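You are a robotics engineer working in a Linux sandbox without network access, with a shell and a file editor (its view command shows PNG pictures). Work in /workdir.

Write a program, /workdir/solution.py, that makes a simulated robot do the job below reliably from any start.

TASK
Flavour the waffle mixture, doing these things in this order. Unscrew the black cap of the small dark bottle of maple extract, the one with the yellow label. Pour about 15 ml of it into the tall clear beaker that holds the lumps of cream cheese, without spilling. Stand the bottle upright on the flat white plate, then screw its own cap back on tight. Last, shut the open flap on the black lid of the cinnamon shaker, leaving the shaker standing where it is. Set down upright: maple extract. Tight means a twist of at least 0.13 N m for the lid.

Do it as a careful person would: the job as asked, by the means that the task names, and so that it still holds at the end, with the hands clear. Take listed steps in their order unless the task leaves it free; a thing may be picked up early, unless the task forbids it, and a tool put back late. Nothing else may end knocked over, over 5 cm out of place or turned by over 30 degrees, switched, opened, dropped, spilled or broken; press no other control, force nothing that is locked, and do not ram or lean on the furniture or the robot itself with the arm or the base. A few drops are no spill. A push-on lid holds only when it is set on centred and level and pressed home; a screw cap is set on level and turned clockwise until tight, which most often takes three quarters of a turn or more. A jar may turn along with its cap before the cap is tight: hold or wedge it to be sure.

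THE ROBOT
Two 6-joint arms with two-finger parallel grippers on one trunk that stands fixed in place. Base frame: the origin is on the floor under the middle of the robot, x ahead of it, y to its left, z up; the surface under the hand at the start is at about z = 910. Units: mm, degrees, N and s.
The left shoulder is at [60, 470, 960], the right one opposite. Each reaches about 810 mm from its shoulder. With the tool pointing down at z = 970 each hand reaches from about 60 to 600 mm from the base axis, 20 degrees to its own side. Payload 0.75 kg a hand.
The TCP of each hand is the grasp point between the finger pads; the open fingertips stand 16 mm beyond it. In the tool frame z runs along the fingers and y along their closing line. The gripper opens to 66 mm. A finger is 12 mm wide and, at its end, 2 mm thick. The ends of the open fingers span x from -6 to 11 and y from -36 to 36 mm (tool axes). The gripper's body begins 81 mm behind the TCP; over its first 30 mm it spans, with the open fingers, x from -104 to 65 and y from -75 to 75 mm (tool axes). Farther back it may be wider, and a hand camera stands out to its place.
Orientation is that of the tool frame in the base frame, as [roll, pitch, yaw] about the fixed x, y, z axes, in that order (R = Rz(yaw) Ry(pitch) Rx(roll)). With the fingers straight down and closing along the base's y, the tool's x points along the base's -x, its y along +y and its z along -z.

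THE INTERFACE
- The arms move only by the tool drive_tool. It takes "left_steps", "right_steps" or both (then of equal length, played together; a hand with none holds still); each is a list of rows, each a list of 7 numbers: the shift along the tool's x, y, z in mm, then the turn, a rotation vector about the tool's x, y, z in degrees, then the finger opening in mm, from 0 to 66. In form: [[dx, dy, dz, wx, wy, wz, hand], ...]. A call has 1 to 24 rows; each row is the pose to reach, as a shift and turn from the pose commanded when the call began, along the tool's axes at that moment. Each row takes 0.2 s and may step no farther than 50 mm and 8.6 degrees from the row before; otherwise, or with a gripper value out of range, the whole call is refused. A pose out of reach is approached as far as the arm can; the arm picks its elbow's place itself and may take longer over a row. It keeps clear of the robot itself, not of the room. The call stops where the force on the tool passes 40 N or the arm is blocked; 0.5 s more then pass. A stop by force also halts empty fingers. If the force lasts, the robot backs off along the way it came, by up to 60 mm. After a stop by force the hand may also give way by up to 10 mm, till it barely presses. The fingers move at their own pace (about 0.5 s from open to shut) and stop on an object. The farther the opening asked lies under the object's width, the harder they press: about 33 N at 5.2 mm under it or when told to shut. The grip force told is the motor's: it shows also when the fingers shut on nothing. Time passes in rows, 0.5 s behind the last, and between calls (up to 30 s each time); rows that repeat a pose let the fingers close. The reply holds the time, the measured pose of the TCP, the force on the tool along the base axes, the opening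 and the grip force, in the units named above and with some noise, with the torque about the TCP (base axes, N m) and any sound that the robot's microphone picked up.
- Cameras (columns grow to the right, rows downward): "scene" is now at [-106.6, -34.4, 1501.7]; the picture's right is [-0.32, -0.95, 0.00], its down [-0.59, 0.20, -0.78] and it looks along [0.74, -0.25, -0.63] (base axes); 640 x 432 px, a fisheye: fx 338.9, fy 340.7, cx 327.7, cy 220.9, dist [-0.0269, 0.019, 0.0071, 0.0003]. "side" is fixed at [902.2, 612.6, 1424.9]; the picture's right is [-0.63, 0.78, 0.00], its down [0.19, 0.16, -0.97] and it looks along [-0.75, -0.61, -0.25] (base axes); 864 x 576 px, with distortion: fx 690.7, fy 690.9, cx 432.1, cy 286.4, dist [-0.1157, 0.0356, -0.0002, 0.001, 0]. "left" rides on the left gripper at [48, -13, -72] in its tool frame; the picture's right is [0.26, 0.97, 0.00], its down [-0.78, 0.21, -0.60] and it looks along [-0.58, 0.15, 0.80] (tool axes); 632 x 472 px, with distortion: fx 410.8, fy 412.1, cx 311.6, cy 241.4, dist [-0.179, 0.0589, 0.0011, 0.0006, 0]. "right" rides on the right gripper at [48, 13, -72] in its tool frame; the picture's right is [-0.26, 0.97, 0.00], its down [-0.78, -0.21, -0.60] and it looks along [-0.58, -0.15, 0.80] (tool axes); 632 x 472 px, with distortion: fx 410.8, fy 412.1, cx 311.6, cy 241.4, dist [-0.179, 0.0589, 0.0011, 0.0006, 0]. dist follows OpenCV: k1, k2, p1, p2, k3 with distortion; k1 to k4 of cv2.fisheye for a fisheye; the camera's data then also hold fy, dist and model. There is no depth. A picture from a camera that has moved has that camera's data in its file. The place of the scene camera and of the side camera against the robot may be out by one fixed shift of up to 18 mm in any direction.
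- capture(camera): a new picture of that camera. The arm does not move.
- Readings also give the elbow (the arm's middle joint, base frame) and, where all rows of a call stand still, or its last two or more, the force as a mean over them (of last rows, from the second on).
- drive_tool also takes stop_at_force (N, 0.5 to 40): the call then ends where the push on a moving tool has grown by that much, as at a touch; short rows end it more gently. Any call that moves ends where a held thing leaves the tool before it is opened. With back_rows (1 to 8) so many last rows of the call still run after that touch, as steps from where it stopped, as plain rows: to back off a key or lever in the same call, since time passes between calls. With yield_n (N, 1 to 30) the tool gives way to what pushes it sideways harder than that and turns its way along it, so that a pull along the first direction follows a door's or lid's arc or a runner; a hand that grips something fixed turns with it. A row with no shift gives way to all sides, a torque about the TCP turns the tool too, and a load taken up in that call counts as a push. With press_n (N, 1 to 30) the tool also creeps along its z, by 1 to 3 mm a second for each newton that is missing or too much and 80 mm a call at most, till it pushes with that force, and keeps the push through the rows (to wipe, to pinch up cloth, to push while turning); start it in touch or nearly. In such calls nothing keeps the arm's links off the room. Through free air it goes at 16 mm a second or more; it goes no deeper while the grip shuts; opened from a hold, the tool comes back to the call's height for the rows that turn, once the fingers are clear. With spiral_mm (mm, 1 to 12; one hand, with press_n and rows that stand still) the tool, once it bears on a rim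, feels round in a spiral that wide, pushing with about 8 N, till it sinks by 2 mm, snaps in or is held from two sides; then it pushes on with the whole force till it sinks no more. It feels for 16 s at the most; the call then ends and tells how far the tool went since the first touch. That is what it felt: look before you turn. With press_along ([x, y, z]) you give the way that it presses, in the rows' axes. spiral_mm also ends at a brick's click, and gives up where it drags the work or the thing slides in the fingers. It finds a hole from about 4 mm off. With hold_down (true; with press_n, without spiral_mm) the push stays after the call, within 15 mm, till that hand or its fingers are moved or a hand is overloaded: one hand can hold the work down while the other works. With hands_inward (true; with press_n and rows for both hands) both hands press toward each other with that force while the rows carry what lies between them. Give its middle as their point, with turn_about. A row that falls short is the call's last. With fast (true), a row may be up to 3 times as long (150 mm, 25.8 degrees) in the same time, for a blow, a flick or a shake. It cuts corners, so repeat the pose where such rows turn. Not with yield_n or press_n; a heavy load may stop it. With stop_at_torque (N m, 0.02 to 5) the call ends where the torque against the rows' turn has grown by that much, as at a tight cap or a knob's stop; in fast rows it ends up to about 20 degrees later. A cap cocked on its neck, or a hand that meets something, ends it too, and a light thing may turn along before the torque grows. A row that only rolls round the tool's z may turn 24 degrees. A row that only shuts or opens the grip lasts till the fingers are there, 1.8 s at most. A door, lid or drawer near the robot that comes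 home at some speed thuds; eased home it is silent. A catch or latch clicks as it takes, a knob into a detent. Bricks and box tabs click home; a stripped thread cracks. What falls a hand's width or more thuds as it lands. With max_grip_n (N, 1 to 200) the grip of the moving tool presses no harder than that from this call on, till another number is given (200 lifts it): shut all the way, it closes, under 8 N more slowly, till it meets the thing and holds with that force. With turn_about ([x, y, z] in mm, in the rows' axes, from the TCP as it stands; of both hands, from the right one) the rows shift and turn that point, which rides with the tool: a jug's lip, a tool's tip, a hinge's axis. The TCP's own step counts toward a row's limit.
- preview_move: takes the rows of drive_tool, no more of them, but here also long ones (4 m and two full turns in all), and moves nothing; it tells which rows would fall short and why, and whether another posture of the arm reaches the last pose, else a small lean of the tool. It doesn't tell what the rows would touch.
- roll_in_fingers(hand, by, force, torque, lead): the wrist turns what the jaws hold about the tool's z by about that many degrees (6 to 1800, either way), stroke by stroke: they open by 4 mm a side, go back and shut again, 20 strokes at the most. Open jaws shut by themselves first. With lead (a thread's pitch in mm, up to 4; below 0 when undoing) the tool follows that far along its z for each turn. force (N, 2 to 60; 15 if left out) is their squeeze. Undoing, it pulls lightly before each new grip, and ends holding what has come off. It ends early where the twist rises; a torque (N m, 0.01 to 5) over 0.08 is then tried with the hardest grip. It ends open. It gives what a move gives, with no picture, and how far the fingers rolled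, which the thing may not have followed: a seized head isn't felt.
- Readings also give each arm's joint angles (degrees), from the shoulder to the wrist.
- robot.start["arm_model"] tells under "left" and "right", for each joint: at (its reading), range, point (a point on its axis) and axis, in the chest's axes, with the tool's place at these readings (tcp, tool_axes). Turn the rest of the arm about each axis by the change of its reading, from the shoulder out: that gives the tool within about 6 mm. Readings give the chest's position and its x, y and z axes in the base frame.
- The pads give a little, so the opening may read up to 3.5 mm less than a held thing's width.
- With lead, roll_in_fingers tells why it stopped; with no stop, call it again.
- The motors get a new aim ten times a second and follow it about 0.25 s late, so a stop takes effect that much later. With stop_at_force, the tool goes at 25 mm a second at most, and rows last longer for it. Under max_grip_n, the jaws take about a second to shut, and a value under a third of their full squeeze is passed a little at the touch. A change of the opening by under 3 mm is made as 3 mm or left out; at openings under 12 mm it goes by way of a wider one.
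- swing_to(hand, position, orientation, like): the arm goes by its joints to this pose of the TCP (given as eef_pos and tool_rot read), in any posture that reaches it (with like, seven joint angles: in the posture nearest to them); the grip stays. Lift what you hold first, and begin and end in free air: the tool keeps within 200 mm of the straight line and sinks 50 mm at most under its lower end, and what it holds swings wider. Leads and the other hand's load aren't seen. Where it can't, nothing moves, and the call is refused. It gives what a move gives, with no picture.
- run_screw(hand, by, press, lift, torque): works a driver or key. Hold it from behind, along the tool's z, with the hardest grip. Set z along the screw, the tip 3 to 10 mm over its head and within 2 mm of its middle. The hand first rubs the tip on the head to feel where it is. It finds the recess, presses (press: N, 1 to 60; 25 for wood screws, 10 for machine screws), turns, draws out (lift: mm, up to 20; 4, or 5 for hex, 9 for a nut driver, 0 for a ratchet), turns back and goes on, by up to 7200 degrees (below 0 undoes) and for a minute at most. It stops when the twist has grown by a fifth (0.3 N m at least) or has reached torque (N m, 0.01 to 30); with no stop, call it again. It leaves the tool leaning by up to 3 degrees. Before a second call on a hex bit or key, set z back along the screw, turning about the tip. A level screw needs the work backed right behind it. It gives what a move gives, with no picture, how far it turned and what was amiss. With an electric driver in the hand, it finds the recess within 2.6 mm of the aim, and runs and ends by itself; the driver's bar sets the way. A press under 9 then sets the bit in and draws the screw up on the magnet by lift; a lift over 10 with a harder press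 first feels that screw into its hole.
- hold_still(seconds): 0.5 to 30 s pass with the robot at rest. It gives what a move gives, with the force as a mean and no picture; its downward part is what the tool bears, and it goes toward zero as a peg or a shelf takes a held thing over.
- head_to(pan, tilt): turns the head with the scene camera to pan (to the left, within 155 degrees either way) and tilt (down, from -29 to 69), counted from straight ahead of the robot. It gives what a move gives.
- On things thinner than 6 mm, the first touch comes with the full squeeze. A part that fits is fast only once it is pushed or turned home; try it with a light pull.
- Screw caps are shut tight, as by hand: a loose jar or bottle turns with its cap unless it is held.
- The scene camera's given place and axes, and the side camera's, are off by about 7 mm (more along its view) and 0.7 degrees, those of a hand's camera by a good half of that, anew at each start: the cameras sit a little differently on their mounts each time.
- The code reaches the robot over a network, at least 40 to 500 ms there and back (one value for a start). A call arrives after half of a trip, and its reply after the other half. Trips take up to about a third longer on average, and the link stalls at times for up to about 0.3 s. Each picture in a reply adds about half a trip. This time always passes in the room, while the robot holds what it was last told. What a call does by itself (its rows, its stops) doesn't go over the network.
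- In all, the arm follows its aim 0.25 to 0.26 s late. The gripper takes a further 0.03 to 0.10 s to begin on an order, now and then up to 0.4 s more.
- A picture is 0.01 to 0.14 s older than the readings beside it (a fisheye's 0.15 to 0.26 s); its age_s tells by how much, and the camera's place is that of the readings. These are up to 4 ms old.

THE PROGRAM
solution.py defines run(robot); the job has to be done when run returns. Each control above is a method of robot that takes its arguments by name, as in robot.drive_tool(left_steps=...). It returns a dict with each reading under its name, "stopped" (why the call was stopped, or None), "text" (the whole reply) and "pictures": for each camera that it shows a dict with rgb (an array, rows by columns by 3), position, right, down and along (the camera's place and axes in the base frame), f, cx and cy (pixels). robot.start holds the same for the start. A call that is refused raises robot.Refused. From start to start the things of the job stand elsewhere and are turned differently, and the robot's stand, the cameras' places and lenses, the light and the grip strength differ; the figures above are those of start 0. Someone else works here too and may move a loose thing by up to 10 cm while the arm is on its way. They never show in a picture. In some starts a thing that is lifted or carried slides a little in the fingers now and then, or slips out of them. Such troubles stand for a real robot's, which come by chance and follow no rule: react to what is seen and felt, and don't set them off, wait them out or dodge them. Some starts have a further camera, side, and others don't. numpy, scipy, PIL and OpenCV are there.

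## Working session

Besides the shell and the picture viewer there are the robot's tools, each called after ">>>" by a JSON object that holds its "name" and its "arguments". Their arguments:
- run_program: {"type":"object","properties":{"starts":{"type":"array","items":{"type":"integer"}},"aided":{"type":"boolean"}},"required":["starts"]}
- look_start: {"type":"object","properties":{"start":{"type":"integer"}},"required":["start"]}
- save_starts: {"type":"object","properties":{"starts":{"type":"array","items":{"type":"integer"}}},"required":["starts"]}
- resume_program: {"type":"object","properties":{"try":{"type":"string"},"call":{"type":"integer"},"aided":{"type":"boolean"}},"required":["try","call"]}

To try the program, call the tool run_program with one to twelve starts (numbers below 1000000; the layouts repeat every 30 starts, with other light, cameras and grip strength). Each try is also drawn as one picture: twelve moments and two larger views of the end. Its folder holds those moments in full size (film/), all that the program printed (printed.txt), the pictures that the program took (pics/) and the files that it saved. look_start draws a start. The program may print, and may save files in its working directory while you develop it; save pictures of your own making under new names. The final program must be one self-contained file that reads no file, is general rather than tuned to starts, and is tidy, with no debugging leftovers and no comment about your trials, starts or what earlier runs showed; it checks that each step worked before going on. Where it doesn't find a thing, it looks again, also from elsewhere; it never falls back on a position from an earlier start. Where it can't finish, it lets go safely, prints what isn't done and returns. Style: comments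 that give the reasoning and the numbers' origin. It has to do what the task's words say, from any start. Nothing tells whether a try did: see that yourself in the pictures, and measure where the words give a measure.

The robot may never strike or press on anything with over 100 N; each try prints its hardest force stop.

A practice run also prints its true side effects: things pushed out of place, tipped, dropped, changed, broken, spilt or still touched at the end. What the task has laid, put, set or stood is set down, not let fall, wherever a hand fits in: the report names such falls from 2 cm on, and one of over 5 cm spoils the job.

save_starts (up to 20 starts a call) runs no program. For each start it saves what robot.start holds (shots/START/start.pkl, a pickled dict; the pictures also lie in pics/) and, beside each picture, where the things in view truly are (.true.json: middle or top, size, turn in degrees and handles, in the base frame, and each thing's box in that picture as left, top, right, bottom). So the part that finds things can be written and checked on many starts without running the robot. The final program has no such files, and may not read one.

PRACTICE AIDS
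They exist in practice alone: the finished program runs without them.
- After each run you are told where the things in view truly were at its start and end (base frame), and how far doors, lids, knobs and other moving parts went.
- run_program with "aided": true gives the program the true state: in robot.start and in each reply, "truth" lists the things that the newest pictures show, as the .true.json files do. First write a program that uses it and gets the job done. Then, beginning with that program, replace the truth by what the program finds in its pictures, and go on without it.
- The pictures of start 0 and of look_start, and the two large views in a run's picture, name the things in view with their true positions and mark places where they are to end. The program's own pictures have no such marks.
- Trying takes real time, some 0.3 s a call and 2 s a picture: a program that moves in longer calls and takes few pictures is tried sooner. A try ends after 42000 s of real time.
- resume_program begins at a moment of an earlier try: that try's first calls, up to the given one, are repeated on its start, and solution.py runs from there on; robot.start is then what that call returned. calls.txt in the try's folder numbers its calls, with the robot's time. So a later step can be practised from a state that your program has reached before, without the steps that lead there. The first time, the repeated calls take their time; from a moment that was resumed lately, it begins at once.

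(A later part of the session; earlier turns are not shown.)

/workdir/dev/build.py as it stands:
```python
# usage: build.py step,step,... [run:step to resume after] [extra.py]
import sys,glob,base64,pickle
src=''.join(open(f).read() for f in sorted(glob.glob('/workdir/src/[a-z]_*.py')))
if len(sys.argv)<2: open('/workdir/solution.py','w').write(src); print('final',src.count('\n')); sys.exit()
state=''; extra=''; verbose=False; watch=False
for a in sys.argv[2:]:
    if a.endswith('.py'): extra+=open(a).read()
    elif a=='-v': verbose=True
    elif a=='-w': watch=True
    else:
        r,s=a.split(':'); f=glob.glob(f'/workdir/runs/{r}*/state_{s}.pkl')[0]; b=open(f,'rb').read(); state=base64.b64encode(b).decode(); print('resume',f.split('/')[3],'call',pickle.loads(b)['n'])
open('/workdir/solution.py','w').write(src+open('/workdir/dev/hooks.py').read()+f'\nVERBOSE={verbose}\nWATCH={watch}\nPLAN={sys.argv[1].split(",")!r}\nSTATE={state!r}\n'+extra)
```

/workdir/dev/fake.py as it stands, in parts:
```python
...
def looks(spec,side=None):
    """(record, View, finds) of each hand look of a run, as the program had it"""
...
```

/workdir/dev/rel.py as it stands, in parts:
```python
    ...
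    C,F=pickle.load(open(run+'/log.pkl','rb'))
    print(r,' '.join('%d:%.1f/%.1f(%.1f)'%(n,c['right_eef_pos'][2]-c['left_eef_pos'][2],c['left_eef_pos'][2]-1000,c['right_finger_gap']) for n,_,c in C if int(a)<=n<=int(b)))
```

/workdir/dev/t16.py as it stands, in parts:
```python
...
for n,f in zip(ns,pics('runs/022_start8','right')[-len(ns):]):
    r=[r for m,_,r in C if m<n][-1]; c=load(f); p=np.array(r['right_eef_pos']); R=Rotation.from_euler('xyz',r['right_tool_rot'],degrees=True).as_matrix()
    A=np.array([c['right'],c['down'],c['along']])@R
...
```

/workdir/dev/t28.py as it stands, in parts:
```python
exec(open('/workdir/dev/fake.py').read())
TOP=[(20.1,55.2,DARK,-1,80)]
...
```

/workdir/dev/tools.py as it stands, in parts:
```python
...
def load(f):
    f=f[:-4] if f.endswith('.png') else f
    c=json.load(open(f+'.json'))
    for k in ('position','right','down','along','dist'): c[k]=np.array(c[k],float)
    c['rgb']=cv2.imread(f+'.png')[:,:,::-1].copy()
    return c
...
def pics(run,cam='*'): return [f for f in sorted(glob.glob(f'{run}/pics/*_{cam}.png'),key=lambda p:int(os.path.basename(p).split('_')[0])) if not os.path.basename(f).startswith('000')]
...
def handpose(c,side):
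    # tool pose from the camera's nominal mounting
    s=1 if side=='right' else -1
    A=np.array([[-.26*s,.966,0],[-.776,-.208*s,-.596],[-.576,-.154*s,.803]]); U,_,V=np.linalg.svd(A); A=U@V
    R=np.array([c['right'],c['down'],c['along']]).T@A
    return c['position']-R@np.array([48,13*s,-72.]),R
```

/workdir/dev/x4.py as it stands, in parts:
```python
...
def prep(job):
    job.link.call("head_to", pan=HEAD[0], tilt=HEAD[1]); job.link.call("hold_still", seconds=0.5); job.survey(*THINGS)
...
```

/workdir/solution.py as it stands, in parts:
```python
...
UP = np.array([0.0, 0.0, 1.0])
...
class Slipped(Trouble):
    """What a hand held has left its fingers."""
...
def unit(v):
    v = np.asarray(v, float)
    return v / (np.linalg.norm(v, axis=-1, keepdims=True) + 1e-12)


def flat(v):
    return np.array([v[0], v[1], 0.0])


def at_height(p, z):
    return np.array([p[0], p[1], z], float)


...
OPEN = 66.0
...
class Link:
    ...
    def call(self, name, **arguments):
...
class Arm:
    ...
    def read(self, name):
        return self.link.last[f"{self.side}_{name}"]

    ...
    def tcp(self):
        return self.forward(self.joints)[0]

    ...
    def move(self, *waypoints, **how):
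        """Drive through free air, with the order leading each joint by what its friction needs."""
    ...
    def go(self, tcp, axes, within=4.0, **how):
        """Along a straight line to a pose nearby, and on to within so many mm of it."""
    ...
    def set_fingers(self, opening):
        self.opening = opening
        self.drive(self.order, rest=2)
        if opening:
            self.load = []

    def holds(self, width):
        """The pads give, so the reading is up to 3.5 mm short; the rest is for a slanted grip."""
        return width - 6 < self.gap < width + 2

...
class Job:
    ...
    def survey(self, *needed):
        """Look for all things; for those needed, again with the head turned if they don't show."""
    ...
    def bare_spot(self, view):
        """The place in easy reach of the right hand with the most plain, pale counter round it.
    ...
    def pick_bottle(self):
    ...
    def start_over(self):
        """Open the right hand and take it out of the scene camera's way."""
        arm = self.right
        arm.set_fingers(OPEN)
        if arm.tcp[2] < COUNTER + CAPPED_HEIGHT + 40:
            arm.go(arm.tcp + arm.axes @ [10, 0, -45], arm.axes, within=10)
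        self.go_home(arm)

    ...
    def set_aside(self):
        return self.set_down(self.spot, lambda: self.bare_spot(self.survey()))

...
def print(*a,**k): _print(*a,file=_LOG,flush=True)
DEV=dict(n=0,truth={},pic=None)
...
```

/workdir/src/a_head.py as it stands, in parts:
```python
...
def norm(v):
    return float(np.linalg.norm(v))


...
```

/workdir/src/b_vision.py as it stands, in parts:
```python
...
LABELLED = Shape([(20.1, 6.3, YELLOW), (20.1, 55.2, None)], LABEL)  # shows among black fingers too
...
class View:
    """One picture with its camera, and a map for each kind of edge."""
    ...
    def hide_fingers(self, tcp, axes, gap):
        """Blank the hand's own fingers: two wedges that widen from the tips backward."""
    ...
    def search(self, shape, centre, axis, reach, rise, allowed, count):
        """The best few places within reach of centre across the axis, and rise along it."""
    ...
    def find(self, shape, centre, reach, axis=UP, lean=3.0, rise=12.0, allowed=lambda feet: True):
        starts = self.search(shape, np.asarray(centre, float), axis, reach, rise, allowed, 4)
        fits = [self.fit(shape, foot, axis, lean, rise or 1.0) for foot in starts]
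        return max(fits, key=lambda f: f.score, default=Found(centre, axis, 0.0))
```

```bash
cd /workdir && cat > dev/x6.py <<'EOF'
# how far does the bottle slide in a deep grip?
def deep(job):
    global TOP_GRIP, CAP_WIDTH, CARRY
    TOP_GRIP,CAP_WIDTH,CARRY=40.,40.,1045.
    r=job.right; prep(job); job.bare_spot(job.survey())
    def meas(tag):
        job.link.call('capture',camera='right'); T=DEV['truth']['maple extract bottle']; f=r.tcp[2]-T['centre'][2]+45
        print('    ~',tag,DEV['n'],'t',DEV['t'],'z %.0f'%r.tcp[2],'gap',r.gap,r.read('grip_force'),'f %.1f'%f,'tilt',T.get('tilt')); return f
    job.hanging=None
    for k in range(3):
        try:
            if job.pick_bottle(): break
        except Slipped: print('    ~ slipped at first lift'); job.start_over()
    meas('first'); job.set_aside(); axes=r.axes; p=r.tcp
    side=unit(np.cross(UP,flat(p-r.shoulder)))
    for k in range(7):
        r.set_fingers(OPEN); job.link.call('capture',camera='right'); T=DEV['truth']['maple extract bottle']
        if T.get('tilt',0)>10: print('    ~ tipped'); return
        r.go(p,axes); r.set_fingers(0); meas('grip')
        try:
            r.go(p+20*UP,axes,within=10,speed=50); f=meas('up')
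            if not r.holds(40): raise Slipped('x')
            r.go(p+90*UP,axes,within=10,speed=80); meas('high')
            q=r.joints
            for a in (25,0,-20,0):
                r.move(q+np.array([a,0,0,0,0,0]),speed=120); f=meas('carry')
            r.go(at_height(p,912+f),axes,speed=80); meas('down')
        except Slipped:
            print('    ~ LOST'); meas('lost')
EOF
python3 dev/build.py deep dev/x4.py dev/x6.py && python3 -c "
import os; os.chdir('/tmp'); exec(open('/workdir/solution.py').read())"
```

```text
(no output)
```

>>> {"name": "run_program", "arguments": {"starts": [16,8,0,17,46,38], "aided": true}}

```text
start 16: the program ran to its end; ended at 161 s after 158 calls; force stops 0; side effects: none; picture: runs/045_start16/film.png
truly, at the start (base frame, mm): maple extract bottle middle [457.0, -51.0, 955.0], turned -75.0 degrees; mixing beaker middle [410.0, 200.0, 1005.0], turned 118.0 degrees; side plate middle [402.0, -225.0, 920.0], turned 35.0 degrees; cinnamon shaker flap middle [429.0, 330.0, 1055.0], turned to 88.0 degrees (shut 0.0, open 110.0); cinnamon shaker cap middle [430.0, 330.0, 1029.0], turned -90.0 degrees; cinnamon shaker middle [430.0, 330.0, 972.0], turned -90.0 degrees; cream cheese slice middle [423.0, 207.0, 971.0]; cream cheese lump middle [412.0, 197.0, 939.0]; cereal bowl middle [614.0, 527.0, 962.0], turned -90.0 degrees; blender beater disc middle [625.0, -367.0, 940.0], turned to -0.0 degrees (shut 0.0, open 360.0); tongs middle [564.0, -281.0, 925.0], turned -90.0 degrees
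truly, at the end (base frame, mm): maple extract bottle middle [442.0, -489.0, 955.0], turned -132.0 degrees; mixing beaker middle [410.0, 200.0, 1005.0], turned 118.0 degrees; side plate middle [402.0, -225.0, 920.0], turned 35.0 degrees; cinnamon shaker flap middle [429.0, 330.0, 1055.0], turned to 88.0 degrees (shut 0.0, open 110.0); lid middle [442.0, -489.0, 995.0], turned -132.0 degrees; cinnamon shaker cap middle [430.0, 330.0, 1029.0], turned -90.0 degrees; blender beater disc middle [625.0, -367.0, 940.0], turned to -0.0 degrees (shut 0.0, open 360.0); cinnamon shaker middle [430.0, 330.0, 972.0], turned -90.0 degrees; tongs middle [564.0, -281.0, 925.0], turned -90.0 degrees; paper towel middle [690.0, -488.0, 911.0], its own corners [[553.0, -418.0, 911.0], [558.0, -568.0, 911.0], [827.0, -558.0, 911.0], [822.0, -408.0, 911.0]], 100% lying open; right gadget drawer middle [497.0, -549.0, 758.0], slid to 0.0 (shut 0.0, open 360.0); cream cheese slice middle [423.0, 207.0, 971.0]; cream cheese lump middle [412.0, 197.0, 939.0]; cereal bowl middle [614.0, 527.0, 962.0], turned -90.0 degrees; stick blender middle [625.0, -191.0, 940.0], turned -90.0 degrees; left gadget drawer middle [497.0, -143.0, 758.0], slid to 0.0 (shut 0.0, open 360.0)
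truly, parts that move: cinnamon shaker flap turns from 0 (shut) to 110 (open) degrees: 88 at the start, 88 to 88 on the way, 88 at the end; blender beater disc turns from 0 (shut) to 360 (open) degrees: -0 at the start, -0 to -0 on the way, -0 at the end; blender button slides from 0 (shut) to 3 (open) mm: -0 at the start, -0 to -0 on the way, -0 at the end; left gadget drawer slides from 0 (shut) to 360 (open) mm: 0 at the start, 0 to 0 on the way, 0 at the end; right gadget drawer slides from 0 (shut) to 360 (open) mm: 0 at the start, 0 to 0 on the way, 0 at the end

start 8: the program ran to its end; ended at 56 s after 33 calls; force stops 1, the hardest at 40 N; side effects: none; picture: runs/045_start8/film.png
truly, at the start (base frame, mm): maple extract bottle middle [364.0, 30.0, 955.0], turned -102.0 degrees; mixing beaker middle [450.0, 46.0, 1005.0], turned -90.0 degrees; side plate middle [342.0, -172.0, 920.0], turned 19.0 degrees; cinnamon shaker flap middle [379.0, 180.0, 1055.0], turned to 88.0 degrees (shut 0.0, open 110.0); tongs middle [514.0, -431.0, 925.0], turned -90.0 degrees; cinnamon shaker cap middle [380.0, 180.0, 1029.0], turned -90.0 degrees; cereal bowl middle [564.0, 377.0, 962.0], turned -90.0 degrees; cinnamon shaker middle [380.0, 180.0, 972.0], turned -90.0 degrees; stick blender middle [575.0, -341.0, 940.0], turned -90.0 degrees; blender button middle [575.0, -232.0, 969.0], slid to -0.0 (shut 0.0, open 3.0); paper towel middle [640.0, -638.0, 911.0], its own corners [[503.0, -568.0, 911.0], [508.0, -718.0, 911.0], [777.0, -708.0, 911.0], [772.0, -558.0, 911.0]], 100% lying open
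truly, at the end (base frame, mm): maple extract bottle middle [364.0, 30.0, 955.0], turned -102.0 degrees; mixing beaker middle [453.0, 50.0, 1005.0], turned -93.0 degrees; side plate middle [342.0, -172.0, 920.0], turned 19.0 degrees; cinnamon shaker flap middle [379.0, 180.0, 1055.0], turned to 88.0 degrees (shut 0.0, open 110.0); lid middle [364.0, 30.0, 995.0], turned -102.0 degrees; cream cheese slice middle [438.0, 52.0, 971.0]; cream cheese lump middle [453.0, 54.0, 939.0]; cinnamon shaker middle [380.0, 180.0, 972.0], turned -90.0 degrees; cinnamon shaker cap middle [380.0, 180.0, 1029.0], turned -90.0 degrees; sweetener bottle cap middle [518.0, -15.0, 917.0], turned -90.0 degrees; teaspoon measure middle [595.0, 137.0, 935.0], turned 166.0 degrees; cutlery drawer middle [446.0, 165.0, 758.0], slid to 0.0 (shut 0.0, open 360.0); amber sweetener bottle middle [649.0, 94.0, 976.0], turned -90.0 degrees; half teaspoon measure middle [620.0, 157.0, 933.0], turned 160.0 degrees; tablespoon measure middle [631.0, 185.0, 938.0], turned 173.0 degrees; blender button middle [575.0, -232.0, 969.0], slid to -0.0 (shut 0.0, open 3.0)
truly, parts that move: cinnamon shaker flap turns from 0 (shut) to 110 (open) degrees: 88 at the start, 88 to 88 on the way, 88 at the end; blender button slides from 0 (shut) to 3 (open) mm: -0 at the start, -0 to -0 on the way, -0 at the end; cutlery drawer slides from 0 (shut) to 360 (open) mm: 0 at the start, 0 to 0 on the way, 0 at the end
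s stopped on its way")
<run_path>.Trouble: the right arm was stopped on its way

start 0: the program ran to its end; ended at 209 s after 174 calls; force stops 0; side effects: extract is still touched; picture: runs/045_start0/film.png
truly, at the start (base frame, mm): maple extract bottle middle [473.0, -79.0, 955.0], turned -17.0 degrees; mixing beaker middle [375.0, 64.0, 1005.0], turned -117.0 degrees; side plate middle [350.0, -232.0, 920.0], turned 100.0 degrees; cinnamon shaker flap middle [379.0, 180.0, 1055.0], turned to 88.0 degrees (shut 0.0, open 110.0); tongs middle [514.0, -431.0, 925.0], turned -90.0 degrees; cinnamon shaker cap middle [380.0, 180.0, 1029.0], turned -90.0 degrees; cereal bowl middle [564.0, 377.0, 962.0], turned -90.0 degrees; cinnamon shaker middle [380.0, 180.0, 972.0], turned -90.0 degrees; stick blender middle [575.0, -341.0, 940.0], turned -90.0 degrees; blender button middle [575.0, -232.0, 969.0], slid to -0.0 (shut 0.0, open 3.0); cream cheese slice middle [363.0, 70.0, 971.0]
truly, at the end (base frame, mm): maple extract bottle middle [394.0, -655.0, 956.0], turned -81.0 degrees; mixing beaker middle [375.0, 64.0, 1005.0], turned -117.0 degrees; side plate middle [350.0, -232.0, 920.0], turned 100.0 degrees; cinnamon shaker flap middle [379.0, 180.0, 1055.0], turned to 88.0 degrees (shut 0.0, open 110.0); lid middle [394.0, -656.0, 996.0], turned -81.0 degrees; right gadget drawer middle [447.0, -699.0, 758.0], slid to 0.0 (shut 0.0, open 360.0); paper towel middle [640.0, -638.0, 911.0], its own corners [[503.0, -568.0, 911.0], [508.0, -718.0, 911.0], [777.0, -708.0, 911.0], [772.0, -558.0, 911.0]], 100% lying open; tongs middle [514.0, -431.0, 925.0], turned -90.0 degrees; cinnamon shaker cap middle [380.0, 180.0, 1029.0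], turned -90.0 degrees; cereal bowl middle [564.0, 377.0, 962.0], turned -90.0 degrees; cinnamon shaker middle [380.0, 180.0, 972.0], turned -90.0 degrees; left gadget drawer middle [447.0, -293.0, 758.0], slid to 0.0 (shut 0.0, open 360.0); stick blender middle [575.0, -341.0, 940.0], turned -90.0 degrees; cream cheese slice middle [363.0, 70.0, 971.0]; steel mixing bowl middle [815.0, -810.0, 960.0], turned -90.0 degrees
truly, parts that move: cinnamon shaker flap turns from 0 (shut) to 110 (open) degrees: 88 at the start, 88 to 88 on the way, 88 at the end; blender button slides from 0 (shut) to 3 (open) mm: -0 at the start, -0 to -0 on the way, -0 at the end; left gadget drawer slides from 0 (shut) to 360 (open) mm: 0 at the start, 0 to 0 on the way, 0 at the end; right gadget drawer slides from 0 (shut) to 360 (open) mm: 0 at the start, 0 to 0 on the way, 0 at the end; cane syrup bottle flip lid turns from 0 (shut) to 150 (open) degrees: -0 at the start, -0 to -0 on the way, -0 at the end

start 17: the program ran to its end; ended at 153 s after 121 calls; force stops 0; side effects: extract is still touched; picture: runs/045_start17/film.png
truly, at the start (base frame, mm): maple extract bottle middle [313.0, -133.0, 955.0], turned 116.0 degrees; mixing beaker middle [428.0, -2.0, 1005.0], turned -163.0 degrees; side plate middle [434.0, -389.0, 920.0], turned -98.0 degrees; cinnamon shaker flap middle [429.0, 130.0, 1055.0], turned to 88.0 degrees (shut 0.0, open 110.0); tongs middle [564.0, -481.0, 925.0], turned -90.0 degrees; lid middle [313.0, -133.0, 995.0], turned 116.0 degrees; cinnamon shaker cap middle [430.0, 130.0, 1029.0], turned -90.0 degrees; cereal bowl middle [614.0, 327.0, 962.0], turned -90.0 degrees; cinnamon shaker middle [430.0, 130.0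, 972.0], turned -90.0 degrees; stick blender middle [625.0, -391.0, 940.0], turned -90.0 degrees; blender button middle [625.0, -282.0, 969.0], slid to -0.0 (shut 0.0, open 3.0)
truly, at the end (base frame, mm): maple extract bottle middle [420.0, -640.0, 977.0], turned 2.0 degrees; mixing beaker middle [428.0, -2.0, 1005.0], turned -163.0 degrees; side plate middle [434.0, -389.0, 920.0], turned -98.0 degrees; cinnamon shaker flap middle [429.0, 130.0, 1055.0], turned to 88.0 degrees (shut 0.0, open 110.0); lid middle [420.0, -640.0, 1017.0], turned 2.0 degrees; tongs middle [564.0, -481.0, 925.0], turned -90.0 degrees; right gadget drawer middle [497.0, -749.0, 758.0], slid to 0.0 (shut 0.0, open 360.0); paper towel middle [690.0, -688.0, 911.0], its own corners [[553.0, -618.0, 911.0], [558.0, -768.0, 911.0], [827.0, -758.0, 911.0], [822.0, -608.0, 911.0]], 100% lying open; left gadget drawer middle [497.0, -343.0, 758.0], slid to 0.0 (shut 0.0, open 360.0); stick blender middle [625.0, -391.0, 940.0], turned -90.0 degrees; cinnamon shaker cap middle [430.0, 130.0, 1029.0], turned -90.0 degrees; cereal bowl middle [614.0, 327.0, 962.0], turned -90.0 degrees; blender button middle [625.0, -282.0, 969.0], slid to -0.0 (shut 0.0, open 3.0); cinnamon shaker middle [430.0, 130.0, 972.0], turned -90.0 degrees
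truly, parts that move: cinnamon shaker flap turns from 0 (shut) to 110 (open) degrees: 88 at the start, 88 to 88 on the way, 88 at the end; blender button slides from 0 (shut) to 3 (open) mm: -0 at the start, -0 to -0 on the way, -0 at the end; left gadget drawer slides from 0 (shut) to 360 (open) mm: 0 at the start, 0 to 0 on the way, 0 at the end; cutlery drawer slides from 0 (shut) to 360 (open) mm: 0 at the start, 0 to 0 on the way, 0 at the end; right gadget drawer slides from 0 (shut) to 360 (open) mm: 0 at the start, 0 to 0 on the way, 0 at the end

start 46: the program ran to its end; ended at 197 s after 165 calls; force stops 0; side effects: none; picture: runs/045_start46/film.png
truly, at the start (base frame, mm): maple extract bottle middle [457.0, -51.0, 955.0], turned -75.0 degrees; mixing beaker middle [410.0, 200.0, 1005.0], turned 118.0 degrees; side plate middle [402.0, -225.0, 920.0], turned 35.0 degrees; cinnamon shaker flap middle [429.0, 330.0, 1055.0], turned to 88.0 degrees (shut 0.0, open 110.0); cinnamon shaker cap middle [430.0, 330.0, 1029.0], turned -90.0 degrees; cinnamon shaker middle [430.0, 330.0, 972.0], turned -90.0 degrees; cream cheese slice middle [423.0, 207.0, 971.0]; cream cheese lump middle [412.0, 197.0, 939.0]; cereal bowl middle [614.0, 527.0, 962.0], turned -90.0 degrees; blender beater disc middle [625.0, -367.0, 940.0], turned to -0.0 degrees (shut 0.0, open 360.0); tongs middle [564.0, -281.0, 925.0], turned -90.0 degrees
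truly, at the end (base frame, mm): maple extract bottle middle [444.0, -503.0, 955.0], turned -137.0 degrees; mixing beaker middle [410.0, 200.0, 1005.0], turned 118.0 degrees; side plate middle [402.0, -225.0, 920.0], turned 35.0 degrees; cinnamon shaker flap middle [429.0, 330.0, 1055.0], turned to 88.0 degrees (shut 0.0, open 110.0); lid middle [444.0, -503.0, 995.0], turned -137.0 degrees; cinnamon shaker cap middle [430.0, 330.0, 1029.0], turned -90.0 degrees; blender beater disc middle [625.0, -367.0, 940.0], turned to -0.0 degrees (shut 0.0, open 360.0); cinnamon shaker middle [430.0, 330.0, 972.0], turned -90.0 degrees; paper towel middle [690.0, -488.0, 911.0], its own corners [[553.0, -418.0, 911.0], [558.0, -568.0, 911.0], [827.0, -558.0, 911.0], [822.0, -408.0, 911.0]], 100% lying open; tongs middle [564.0, -281.0, 925.0], turned -90.0 degrees; right gadget drawer middle [497.0, -549.0, 758.0], slid to 0.0 (shut 0.0, open 360.0); cream cheese slice middle [423.0, 207.0, 971.0]; cream cheese lump middle [412.0, 197.0, 939.0]; cereal bowl middle [614.0, 527.0, 962.0], turned -90.0 degrees; stick blender middle [625.0, -191.0, 940.0], turned -90.0 degrees
truly, parts that move: cinnamon shaker flap turns from 0 (shut) to 110 (open) degrees: 88 at the start, 88 to 88 on the way, 88 at the end; blender beater disc turns from 0 (shut) to 360 (open) degrees: -0 at the start, -0 to -0 on the way, -0 at the end; blender button slides from 0 (shut) to 3 (open) mm: -0 at the start, -0 to -0 on the way, -0 at the end; left gadget drawer slides from 0 (shut) to 360 (open) mm: 0 at the start, 0 to 0 on the way, 0 at the end; right gadget drawer slides from 0 (shut) to 360 (open) mm: 0 at the start, 0 to 0 on the way, 0 at the end

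start 38: the program ran to its end; ended at 99 s after 42 calls; force stops 0; side effects: none; picture: runs/045_start38/film.png
truly, at the start (base frame, mm): maple extract bottle middle [364.0, 30.0, 955.0], turned -102.0 degrees; mixing beaker middle [450.0, 46.0, 1005.0], turned -90.0 degrees; side plate middle [342.0, -172.0, 920.0], turned 19.0 degrees; cinnamon shaker flap middle [379.0, 180.0, 1055.0], turned to 88.0 degrees (shut 0.0, open 110.0); tongs middle [514.0, -431.0, 925.0], turned -90.0 degrees; cinnamon shaker cap middle [380.0, 180.0, 1029.0], turned -90.0 degrees; cereal bowl middle [564.0, 377.0, 962.0], turned -90.0 degrees; cinnamon shaker middle [380.0, 180.0, 972.0], turned -90.0 degrees; stick blender middle [575.0, -341.0, 940.0], turned -90.0 degrees; blender button middle [575.0, -232.0, 969.0], slid to -0.0 (shut 0.0, open 3.0); paper towel middle [640.0, -638.0, 911.0], its own corners [[503.0, -568.0, 911.0], [508.0, -718.0, 911.0], [777.0, -708.0, 911.0], [772.0, -558.0, 911.0]], 100% lying open
truly, at the end (base frame, mm): maple extract bottle middle [364.0, 30.0, 955.0], turned -102.0 degrees; mixing beaker middle [450.0, 46.0, 1005.0], turned -90.0 degrees; side plate middle [342.0, -172.0, 920.0], turned 19.0 degrees; cinnamon shaker flap middle [379.0, 180.0, 1055.0], turned to 88.0 degrees (shut 0.0, open 110.0); lid middle [364.0, 30.0, 995.0], turned -102.0 degrees; cream cheese slice middle [436.0, 46.0, 971.0]; cream cheese lump middle [450.0, 50.0, 939.0]; cinnamon shaker middle [380.0, 180.0, 972.0], turned -90.0 degrees; sweetener bottle cap middle [518.0, -15.0, 917.0], turned -90.0 degrees; cinnamon shaker cap middle [380.0, 180.0, 1029.0], turned -90.0 degrees; blender button middle [575.0, -232.0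, 969.0], slid to -0.0 (shut 0.0, open 3.0); cutlery drawer middle [446.0, 165.0, 758.0], slid to 0.0 (shut 0.0, open 360.0); cereal bowl middle [564.0, 377.0, 962.0], turned -90.0 degrees; teaspoon measure middle [595.0, 137.0, 935.0], turned 166.0 degrees; stick blender middle [575.0, -341.0, 940.0], turned -90.0 degrees; amber sweetener bottle middle [649.0, 94.0, 976.0], turned -90.0 degrees
truly, parts that move: cinnamon shaker flap turns from 0 (shut) to 110 (open) degrees: 88 at the start, 88 to 88 on the way, 88 at the end; blender button slides from 0 (shut) to 3 (open) mm: -0 at the start, -0 to -0 on the way, -0 at the end; cutlery drawer slides from 0 (shut) to 360 (open) mm: 0 at the start, 0 to 0 on the way, 0 at the end; left gadget drawer slides from 0 (shut) to 360 (open) mm: 0 at the start, 0 to 0 on the way, 0 at the end
    ^^^^^^^^^^^^^^^^^
AttributeError: 'NoneType' object has no attribute 'axis'
```

```bash
cd /workdir && for s in 16 0 17 46; do echo; echo S$s; grep "~\|STOP\|FAIL" runs/045_start$s/log.txt | awk '/~ (first|grip|up|high|carry|down|lost) /{ if($2=="grip") printf "\n"; printf "%s:%s(%s,%s) ", substr($2,1,1), $12, $9, $10; next}{printf "[%s] ", substr($0,4,50)}'; done; echo; head -30 runs/045_start8/log.txt | cut -c1-180;  head -12 runs/045_start38/log.txt | cut -c1-180
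```

```text
S16
f:36.6(38.5,32.1) 
g:39.4(38.1,33.7) u:39.7(38.1,32.7) h:43.2(38.1,32.5) c:45.5(38.1,33.1) c:47.0(38.1,33.1) c:46.8(38.1,32.8) c:46.1(38.1,33.0) d:46.8(38.1,32.6) 
g:34.7(38.1,32.8) u:35.1(38.1,32.3) h:35.3(38.1,33.1) c:34.9(38.1,32.7) c:34.9(38.1,33.0) c:35.9(38.1,32.7) c:35.1(38.1,33.0) d:34.9(38.1,33.1) 
g:33.9(38.1,32.8) u:34.7(38.1,33.1) h:34.4(38.1,33.2) c:33.3(38.1,33.2) c:34.1(38.1,33.1) c:35.5(38.1,33.3) c:34.5(38.1,32.6) d:34.7(38.1,32.9) 
g:35.2(38.1,33.0) u:35.5(38.1,33.3) h:35.1(38.1,33.1) c:34.6(38.1,33.3) c:39.3(38.1,32.6) c:39.9(38.1,33.4) c:40.0(38.1,33.5) d:39.3(38.1,33.2) 
g:33.4(38.1,33.1) u:33.5(38.1,32.9) h:33.6(38.1,33.2) c:33.1(38.1,33.3) c:33.5(38.1,33.2) c:35.0(38.1,33.4) c:33.7(38.1,32.7) d:33.9(38.1,32.9) 
g:34.5(38.1,33.6) u:34.4(38.1,32.9) h:34.7(38.1,33.2) c:33.9(38.1,32.9) c:35.0(38.1,33.1) c:35.1(38.1,33.4) c:34.8(38.1,33.2) d:34.8(38.1,32.9) 
g:34.9(38.1,33.1) u:35.1(38.1,33.5) [STOP 157 stopped in row 6 (right hand): the held t] [ ~ LOST] l:122.8(0.0,25.3) 
S0
f:36.7(38.8,32.4) 
g:40.7(38.0,33.5) u:41.5(38.0,33.5) h:40.9(38.0,32.9) c:46.2(38.0,32.9) c:53.3(38.0,32.6) c:54.3(38.0,33.0) c:53.4(38.0,33.3) d:53.9(38.0,33.3) 
g:38.1(38.4,32.9) u:39.1(38.4,33.2) h:38.3(38.4,32.6) c:42.3(38.4,32.4) c:47.9(38.4,33.6) c:48.5(38.4,32.9) c:50.6(38.4,33.3) d:51.5(38.4,32.5) 
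g:37.6(38.4,33.0) u:37.7(38.4,33.2) h:37.5(38.4,32.5) c:37.0(38.4,33.3) c:38.0(38.4,32.9) c:39.5(38.4,33.2) c:38.3(38.4,33.3) d:37.7(38.4,33.7) 
g:39.6(38.4,32.8) u:57.1(38.8,0.1) h:57.6(38.4,33.4) c:56.2(38.4,33.0) c:58.2(38.4,33.4) c:59.3(38.4,32.7) c:58.5(38.4,33.1) d:57.6(38.4,33.3) 
g:37.4(38.4,32.8) u:38.1(38.4,32.8) h:37.9(38.4,32.9) c:37.1(38.4,33.1) c:38.6(38.4,33.2) c:38.8(38.4,33.1) c:37.4(38.4,33.3) d:38.5(38.4,33.5) 
g:36.9(38.4,33.4) u:37.1(38.4,33.0) h:36.9(38.4,32.9) c:36.1(38.4,32.6) c:42.7(38.4,32.3) c:43.2(38.4,33.0) c:47.5(38.4,32.6) d:47.4(38.4,33.5) 
g:39.1(38.4,33.1) u:39.7(38.4,33.4) h:42.5(38.4,33.0) c:42.3(38.4,32.9) c:46.3(38.4,33.5) c:47.2(38.4,33.0) c:46.2(38.4,33.0) d:46.4(38.4,32.4) 
S17
f:39.8(38.2,32.7) 
g:38.2(38.2,33.2) u:38.1(38.2,32.9) h:38.0(38.2,32.7) c:38.8(38.2,33.2) c:38.6(38.2,32.9) c:38.1(38.2,33.4) c:38.6(38.2,33.0) d:38.8(38.2,32.8) 
g:41.3(37.0,33.0) u:41.3(37.0,33.4) h:41.1(37.0,33.5) c:42.0(37.0,33.0) c:41.5(37.0,32.9) c:41.6(37.0,33.2) c:41.8(37.0,33.2) d:42.3(37.0,33.3) 
g:41.1(34.0,32.8) u:40.5(34.0,32.9) [ ~ LOST] l:40.5(34.0,32.9) 
g:41.4(34.0,32.6) u:42.1(34.0,33.0) [ ~ LOST] l:41.1(34.0,33.0) 
g:39.7(34.4,33.0) u:39.9(34.4,32.9) h:39.8(34.4,33.1) c:39.6(34.4,32.5) c:40.5(34.4,33.0) c:39.5(34.4,32.9) c:40.0(33.3,29.4) d:41.0(33.3,29.6) 
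g:42.7(31.0,32.9) u:43.2(31.0,32.7) [ ~ LOST] l:43.2(31.0,32.7) 
g:40.5(31.3,32.6) u:40.9(31.3,32.8) [ ~ LOST] l:39.9(31.3,32.8) 
S46
f:37.4(38.9,32.7) 
g:36.6(38.9,33.1) u:36.9(38.9,33.1) h:37.5(38.9,33.2) c:36.8(38.9,32.6) c:37.7(38.9,33.1) c:38.6(38.9,33.0) c:37.4(38.9,33.2) d:38.1(38.9,32.4) 
g:38.8(38.9,33.1) u:39.4(38.9,33.1) h:38.8(38.9,32.5) c:39.0(38.9,33.3) c:40.1(38.9,32.5) c:39.4(38.9,33.2) c:40.3(38.3,32.8) d:39.4(38.3,33.4) 
g:35.6(38.1,32.9) u:56.0(39.4,0.0) h:55.5(38.3,33.2) c:55.4(38.3,32.6) c:57.5(38.3,33.1) c:57.2(38.3,33.1) c:56.2(38.3,33.0) d:56.7(38.3,32.9) 
g:36.1(38.3,33.1) u:36.9(38.3,33.1) h:35.7(38.3,32.5) c:35.4(38.3,32.8) c:37.9(38.3,33.3) c:36.9(38.3,32.9) c:36.8(38.3,33.3) d:37.2(38.3,32.6) 
g:35.6(38.3,32.9) u:35.7(38.3,33.1) h:35.8(38.3,32.7) c:35.3(38.3,33.1) c:36.4(38.3,33.5) c:37.7(38.3,33.1) c:35.6(38.3,33.2) d:36.5(38.3,33.2) 
g:36.4(38.1,33.0) u:37.1(38.1,33.2) h:36.8(38.1,32.9) c:35.9(38.1,32.6) c:36.9(38.1,33.3) c:37.4(38.1,32.9) c:36.5(38.1,33.4) d:36.9(38.1,32.9) 
g:35.8(38.1,32.6) u:34.7(38.1,32.7) [STOP 164 stopped in row 6 (right hand): the held t] [ ~ LOST] l:129.9(0.0,22.8) 
   find (9, 'right') CAPPED 0.77 [354.4  17.4 892.1] d [  1.4 -12.2 -17.9] lean [ 5.1 -2. ]
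   find (14, 'right') CAPPED 0.78 [373.7  11.5 911.3] d [ 20.4 -18.3   1.3] lean [1.  0.1]
   find (20, 'right') CAPPED 0.70 [377.   11.2 912.7] d [ 23.7 -18.3   2.7] lean [-0.9  0.7]
   find (23, 'right') CAPPED 0.76 [371.8  16.5 912.6] d [-0.   1.1  2.6] lean [0.  0.1]
   find (26, 'right') CAPPED 0.68 [371.8  17.2 913.3] d [-0.2  0.2  0.5] lean [-0.5 -0.8]
   STOP 30 stopped in row 1 (right hand): the force on the tool passed its limit at 40 N (the readings are from after the stop); the commanded pose is now the measured one
FAIL deep [('<lambda>', 1539), ('deep', 1628), ('pick_bottle', 952), ('close_in', 921), ('go', 646), ('trim', 656), ('move', 626)] <run_path>.Trouble: the right arm was stopped on 
    30 left [ 300.3  470.1 1157.9] q [ -0.1 -19.2  90.8   0.1 109.    0.1] lead [ 0.1 -0.1  0.  -0.1 -0.2 -0. ] gap 66.0 F [-0.2, -0.2, 0.2] T 0.01
    30 right [368.5  14.7 978.1] q [57.5 32.8 59.5  0.1 69.6 -0.2] lead [0. 0. 0. 0. 0. 0.] gap 66.0 F [-7.8, -11.5, -5.1] T -0.04
   find (9, 'right') CAPPED 0.76 [353.6  19.5 890.6] d [ -1.7 -18.6 -19.4] lean [ 5.8 -2.2]
   find (14, 'right') CAPPED 0.74 [375.3  12.2 913.3] d [ 20.1 -25.9   3.3] lean [0.7 0.1]
   find (20, 'right') CAPPED 0.74 [377.9  14.5 916.2] d [ 22.2 -23.8   6.2] lean [ 0.1 -0.1]
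   find (25, 'right') CAPPED 0.73 [378.   13.6 916.5] d [ 22.7 -24.6   6.5] lean [-0.2  0.1]
   find (31, 'right') CAPPED 0.74 [377.9  13.6 915.6] d [ 22.5 -24.7   5.6] lean [0.2 0. ]
   find (36, 'right') CAPPED 0.75 [377.8  14.1 915.9] d [ 22.3 -24.2   5.9] lean [0.3 0. ]
    ~ first 39 t 96.1 z 995 gap 66.0 0.0 f 84.9 tilt 0
FAIL deep [('<lambda>', 1539), ('deep', 1630), ('set_aside', 1004), ('_sd2', 1585), ('set_down', 988), ('<genexpr>', 988), ('pose', 984)] AttributeError: 'NoneType' object has no a
    39 left [ 300.4  469.7 1157.6] q [  0.  -19.2  90.8   0.  109.    0.1] lead [-0.  -0.1  0.  -0.  -0.1 -0. ] gap 66.0 F [-0.3, -0.3, 0.6] T 0.02
    39 right [308.3 -47.7 994.9] q [ 66.4   4.3 109.  -36.9  29.3  51.4] lead [-0.5 -1.8  0.   1.8 -0.8 -1.9] gap 66.0 F [5.2, 15.8, -1.3] T -0.14
```

```bash
cd /workdir && cat dev/fake.py; python3 - <<'EOF'
import pickle,numpy as np
np.set_printoptions(precision=1,suppress=True)
C,F=pickle.load(open('runs/045_start38/log.pkl','rb'))
for f in F:
    if f[1]=='CAPPED': print(f[0],f[3],'%.2f'%f[5])
for n,name,r in C:
    if n<26: print(n,name[:5],r['right_eef_pos'],np.array(r['right_joint angles'])[[0,1,3,4,5,6]])
EOF
grep "find" runs/045_start{16,0,17,46}/log.txt | cut -c1-140 | head -20
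```

```text
import sys,pickle; sys.path.insert(0,'/workdir/dev')
from tools import *
import glob as _g
def source(): return ''.join(open(f).read() for f in sorted(_g.glob('/workdir/src/[a-z]_*.py')))
exec(source())
np.set_printoptions(precision=1,suppress=True,linewidth=200)
class Fake:
    def __init__(s,n): s.start=pickle.load(open(f'/workdir/shots/{n}/start.pkl','rb'))
def shots(run,side):
    """(call number, View, tcp, axes, gap) of each hand picture that a find used"""
    run=_g.glob(f'/workdir/runs/{run}*')[0]; C,F=pickle.load(open(run+'/log.pkl','rb'))
    for f in pics(run,side):
        c=load(f); p0,R0=handpose(c,side)
        def pose(r): return np.array(r[side+'_eef_pos']),Rotation.from_euler('xyz',r[side+'_tool_rot'],degrees=True).as_matrix(),r[side+'_finger_gap']
        ns=sorted({x[0][0] for x in F if x[0][1]==side})
        cand=[(n,pose([r for m,_,r in C if m<n][-1])) for n in ns if any(m<n for m,_,_ in C)]
        n,(p,R,g)=min(cand,key=lambda x:norm(x[1][0]-p0)+100*norm(x[1][1]-R0))
        if norm(p-p0)<5: yield n,View(c),p,R,g,f

def looks(spec,side=None):
    """(record, View, finds) of each hand look of a run, as the program had it"""
    a=spec.split('s'); run=_g.glob(f'/workdir/runs/{int(a[0]):03d}_start'+(a[1] if len(a)>1 else '*'))[0]
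    C,F=pickle.load(open(run+'/log.pkl','rb')); L=pickle.load(open(run+'/looks.pkl','rb'))
    for sd in [side] if side else ['right','left']:
        fs=pics(run,sd); k=0
        for l in [l for l in L if l['side']==sd]:
            while norm(np.array(json.load(open(fs[k][:-4]+'.json'))['position'])-l['pos'])>.11: k+=1
            v=View(load(fs[k])); k+=1; v.eye,v.axes=l['eye'],l['vaxes']; v.hide_fingers(l['tcp'],l['axes'],l['gap'])
            yield l,v,[f for f in F if f[0][0]==l['n']]
(3, 'scene') [355.4  37.9 909.9] 0.60
(4, 'scene') [355.3  38.1 909.9] 0.59
(5, 'scene') [355.3  38.1 909.9] 0.59
(8, 'scene') [539.6 142.4 910. ] 0.26
(9, 'right') [353.6  19.5 890.6] 0.76
(11, 'scene') [355.3  38.1 909.9] 0.59
(13, 'scene') [539.8 142.2 910. ] 0.26
(14, 'right') [375.3  12.2 913.3] 0.74
(16, 'scene') [355.4  38.3 909.9] 0.58
(17, 'scene') [355.6  38.3 909.9] 0.59
(19, 'scene') [539.6 141.8 910. ] 0.27
(20, 'right') [377.9  14.5 916.2] 0.74
(22, 'scene') [355.3  38.2 909.9] 0.59
(24, 'scene') [539.4 142.3 910. ] 0.26
(25, 'right') [378.   13.6 916.5] 0.73
(27, 'scene') [355.6  38.3 909.9] 0.59
(28, 'scene') [355.4  38.3 909.9] 0.58
(30, 'scene') [539.8 142.1 910. ] 0.26
(31, 'right') [377.9  13.6 915.6] 0.74
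(33, 'scene') [355.6  38.3 909.9] 0.59
(35, 'scene') [539.3 142.  910. ] 0.26
(36, 'right') [377.8  14.1 915.9] 0.75
(38, 'scene') [355.6  38.3 909.9] 0.59
1 head_ [300.9, -470.4, 1158.8] [ -0.2 -19.3  90.7   0.1 108.9   0.1]
2 hold_ [300.8, -470.4, 1158.8] [ -0.2 -19.3  90.7   0.1 108.9   0.1]
6 drive [323.1, -50.3, 1015.9] [ 72.4  16.7  85.5 -41.8  68.3  75.2]
7 drive [263.5, 10.3, 992.4] [ 81.5  21.2  85.1 -47.1  63.   84.8]
10 drive [298.0, -42.1, 991.3] [ 66.8   4.3 109.4 -32.4  27.7  52.5]
12 drive [250.5, 19.2, 981.1] [ 81.3  21.4  84.8 -41.4  60.1  85.3]
15 drive [298.7, -42.1, 990.9] [ 66.5   4.3 109.4 -31.4  27.4  52.1]
18 drive [248.3, 18.1, 979.7] [ 81.4  21.5  84.6 -40.6  60.7  85.2]
21 drive [296.2, -41.4, 990.3] [ 66.7   4.3 109.3 -30.9  27.6  51.9]
23 drive [248.4, 18.6, 982.8] [ 81.2  21.2  84.5 -40.1  60.5  84.5]
runs/045_start16/log.txt:   find (8, 'right') CAPPED 0.72 [461.7 -53.5 910.9] d [29.  -8.   0.9] lean [-2.9  2.1]
runs/045_start16/log.txt:   find (10, 'right') CAPPED 0.61 [447.  -41.6 908.9] d [ 1.6  0.  -0.2] lean [-0.8 -0.4]
runs/045_start16/log.txt:   find (13, 'right') CAPPED 0.57 [444.8 -43.4 907.7] d [ 1.4  0.2 -0.1] lean [-0.4 -0.3]
runs/045_start0/log.txt:   find (8, 'right') CAPPED 0.55 [476.6 -80.  910. ] d [-5.7 17.6  0. ] lean [-2.6  1.9]
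runs/045_start0/log.txt:   find (11, 'right') CAPPED 0.51 [462.7 -69.3 909.4] d [ 0.6  0.  -0.6] lean [0.3 0. ]
runs/045_start0/log.txt:   find (13, 'right') CAPPED 0.49 [463.  -68.8 910.4] d [-1.1  0.4  0.6] lean [-0.8 -0.5]
runs/045_start0/log.txt:   find (16, 'right') CAPPED 0.53 [460.8 -70.6 909. ] d [ 1.6  0.7 -0.1] lean [-0.4 -0.3]
runs/045_start17/log.txt:   find (8, 'right') CAPPED 0.64 [ 310.9 -137.5  911.7] d [ 4.3 -6.5  1.7] lean [ 0.7 -0.2]
runs/045_start17/log.txt:   find (11, 'right') CAPPED 0.64 [ 316.5 -136.8  911.5] d [ 1.5  1.6 -0.2] lean [-0.2 -0.5]
runs/045_start17/log.txt:   find (13, 'right') CAPPED 0.62 [ 315.3 -137.8  911.9] d [0.  1.7 0.5] lean [-0.1 -0.8]
runs/045_start46/log.txt:   find (8, 'right') CAPPED 0.67 [459.7 -54.4 908.1] d [ 6.6  7.3 -1.9] lean [-2.2  2.1]
runs/045_start46/log.txt:   find (11, 'right') CAPPED 0.67 [448.6 -41.9 908.3] d [ 1.   0.7 -1.7] lean [ 0.  -0.1]
runs/045_start46/log.txt:   find (13, 'right') CAPPED 0.61 [449.1 -43.  909.3] d [ 0.2 -0.2  1.2] lean [-0.6 -0.3]
runs/045_start46/log.txt:   find (19, 'right') CAPPED 0.58 [447.8 -43.9 908.1] d [ 1.5  0.4 -0.5] lean [-0.4 -0.3]
```

```bash
cd /workdir && cat > /tmp/t.py <<'EOF'
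exec(open('/workdir/dev/fake.py').read())
# label seen past the shut right fingers: error of its height against the truth
for spec in ('044_start16','044_start8','045_start0','045_start46'):
    run='/workdir/runs/'+spec; L=pickle.load(open(run+'/looks.pkl','rb')); C,F=pickle.load(open(run+'/log.pkl','rb'))
    l=L[-1]; eye=(l['eye']-l['tcp'])@l['axes']; eaxes=l['vaxes']@l['axes']
    rows=[x for x in open(run+'/log.txt') if '~' in x and ' t ' in x]
    fs=pics(run,'right'); out=[]
    import re
    for f in fs[::3]:
        c=load(f); p0,R0=handpose(c,'right')
        def pose(r): return np.array(r['right_eef_pos']),Rotation.from_euler('xyz',r['right_tool_rot'],degrees=True).as_matrix(),r['right_finger_gap']
        n,r=min(((n,r) for n,_,r in C),key=lambda x:norm(pose(x[1])[0]-p0)+100*norm(pose(x[1])[1]-R0)+(x[1]['right_finger_gap']>50)*.3)
        p,R,g=pose(r)
        row=[x for x in rows if re.search(r'~ (\w+ )?%d t'%(n+1),x)]
        if g>50 or g<5 or not row: continue
        ft=float(re.search(r'(foot under tcp|f) ([\d.]+)',row[0])[2])
        v=View(c); v.eye,v.axes=p+R@eye,eaxes@R.T; v.hide_fingers(p,R,g)
        grip=90 if g<30 else 42
        foot=p+8*R[:,2]-UP*(grip-8)
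        a=v.find(LABELLED,foot-10*UP,10,UP,lean=6,rise=20)
        out.append('%.0f:%.1f(%.2f)'%(ft,(p-a.foot)[2]-ft,a.score))
    print(spec,' '.join(out))
EOF
python3 /tmp/t.py
```

```text
044_start16 83:5.4(0.64) 82:4.5(0.80) 84:4.3(0.71) 84:3.9(0.77) 85:2.0(0.78) 84:3.4(0.79) 85:2.3(0.78) 85:2.5(0.78) 84:3.1(0.77) 101:-2.1(0.54) 101:0.1(0.54)
044_start8 87:2.1(0.77) 91:1.8(0.78) 91:2.5(0.81) 90:5.1(0.72) 90:5.0(0.78) 90:4.6(0.77) 90:4.1(0.77) 90:4.4(0.77) 90:4.9(0.77) 90:-1.8(0.58) 91:-0.8(0.60) 91:0.2(0.57) 92:-5.2(0.73) 92:-3.1(0.86)
045_start0 41:-0.8(0.66) 46:1.0(0.77) 53:-1.4(0.76) 38:-1.4(0.62) 42:-0.2(0.68) 51:-0.2(0.68) 38:-0.9(0.63) 37:-1.2(0.67) 38:-0.9(0.66) 40:-1.6(0.67) 56:1.7(0.73) 58:-0.7(0.74) 37:-0.6(0.64) 37:-0.1(0.69) 37:-0.2(0.66) 37:-1.7(0.64) 36:0.2(0.70) 48:-0.4(0.67) 42:-1.7(0.70) 46:-0.7(0.68)
045_start46 37:0.9(0.67) 37:-2.9(0.65) 37:-2.5(0.71) 39:-2.4(0.72) 39:-1.4(0.66) 36:2.8(0.71) 36:1.2(0.72) 55:1.7(0.69) 56:1.0(0.76) 36:-1.1(0.71) 35:-0.9(0.68) 37:-2.0(0.71) 36:-1.0(0.69) 35:-0.7(0.66) 56:-22.0(0.73) 36:-1.1(0.72) 36:-1.5(0.69) 36:-1.8(0.75) 36:-2.2(0.69)
```

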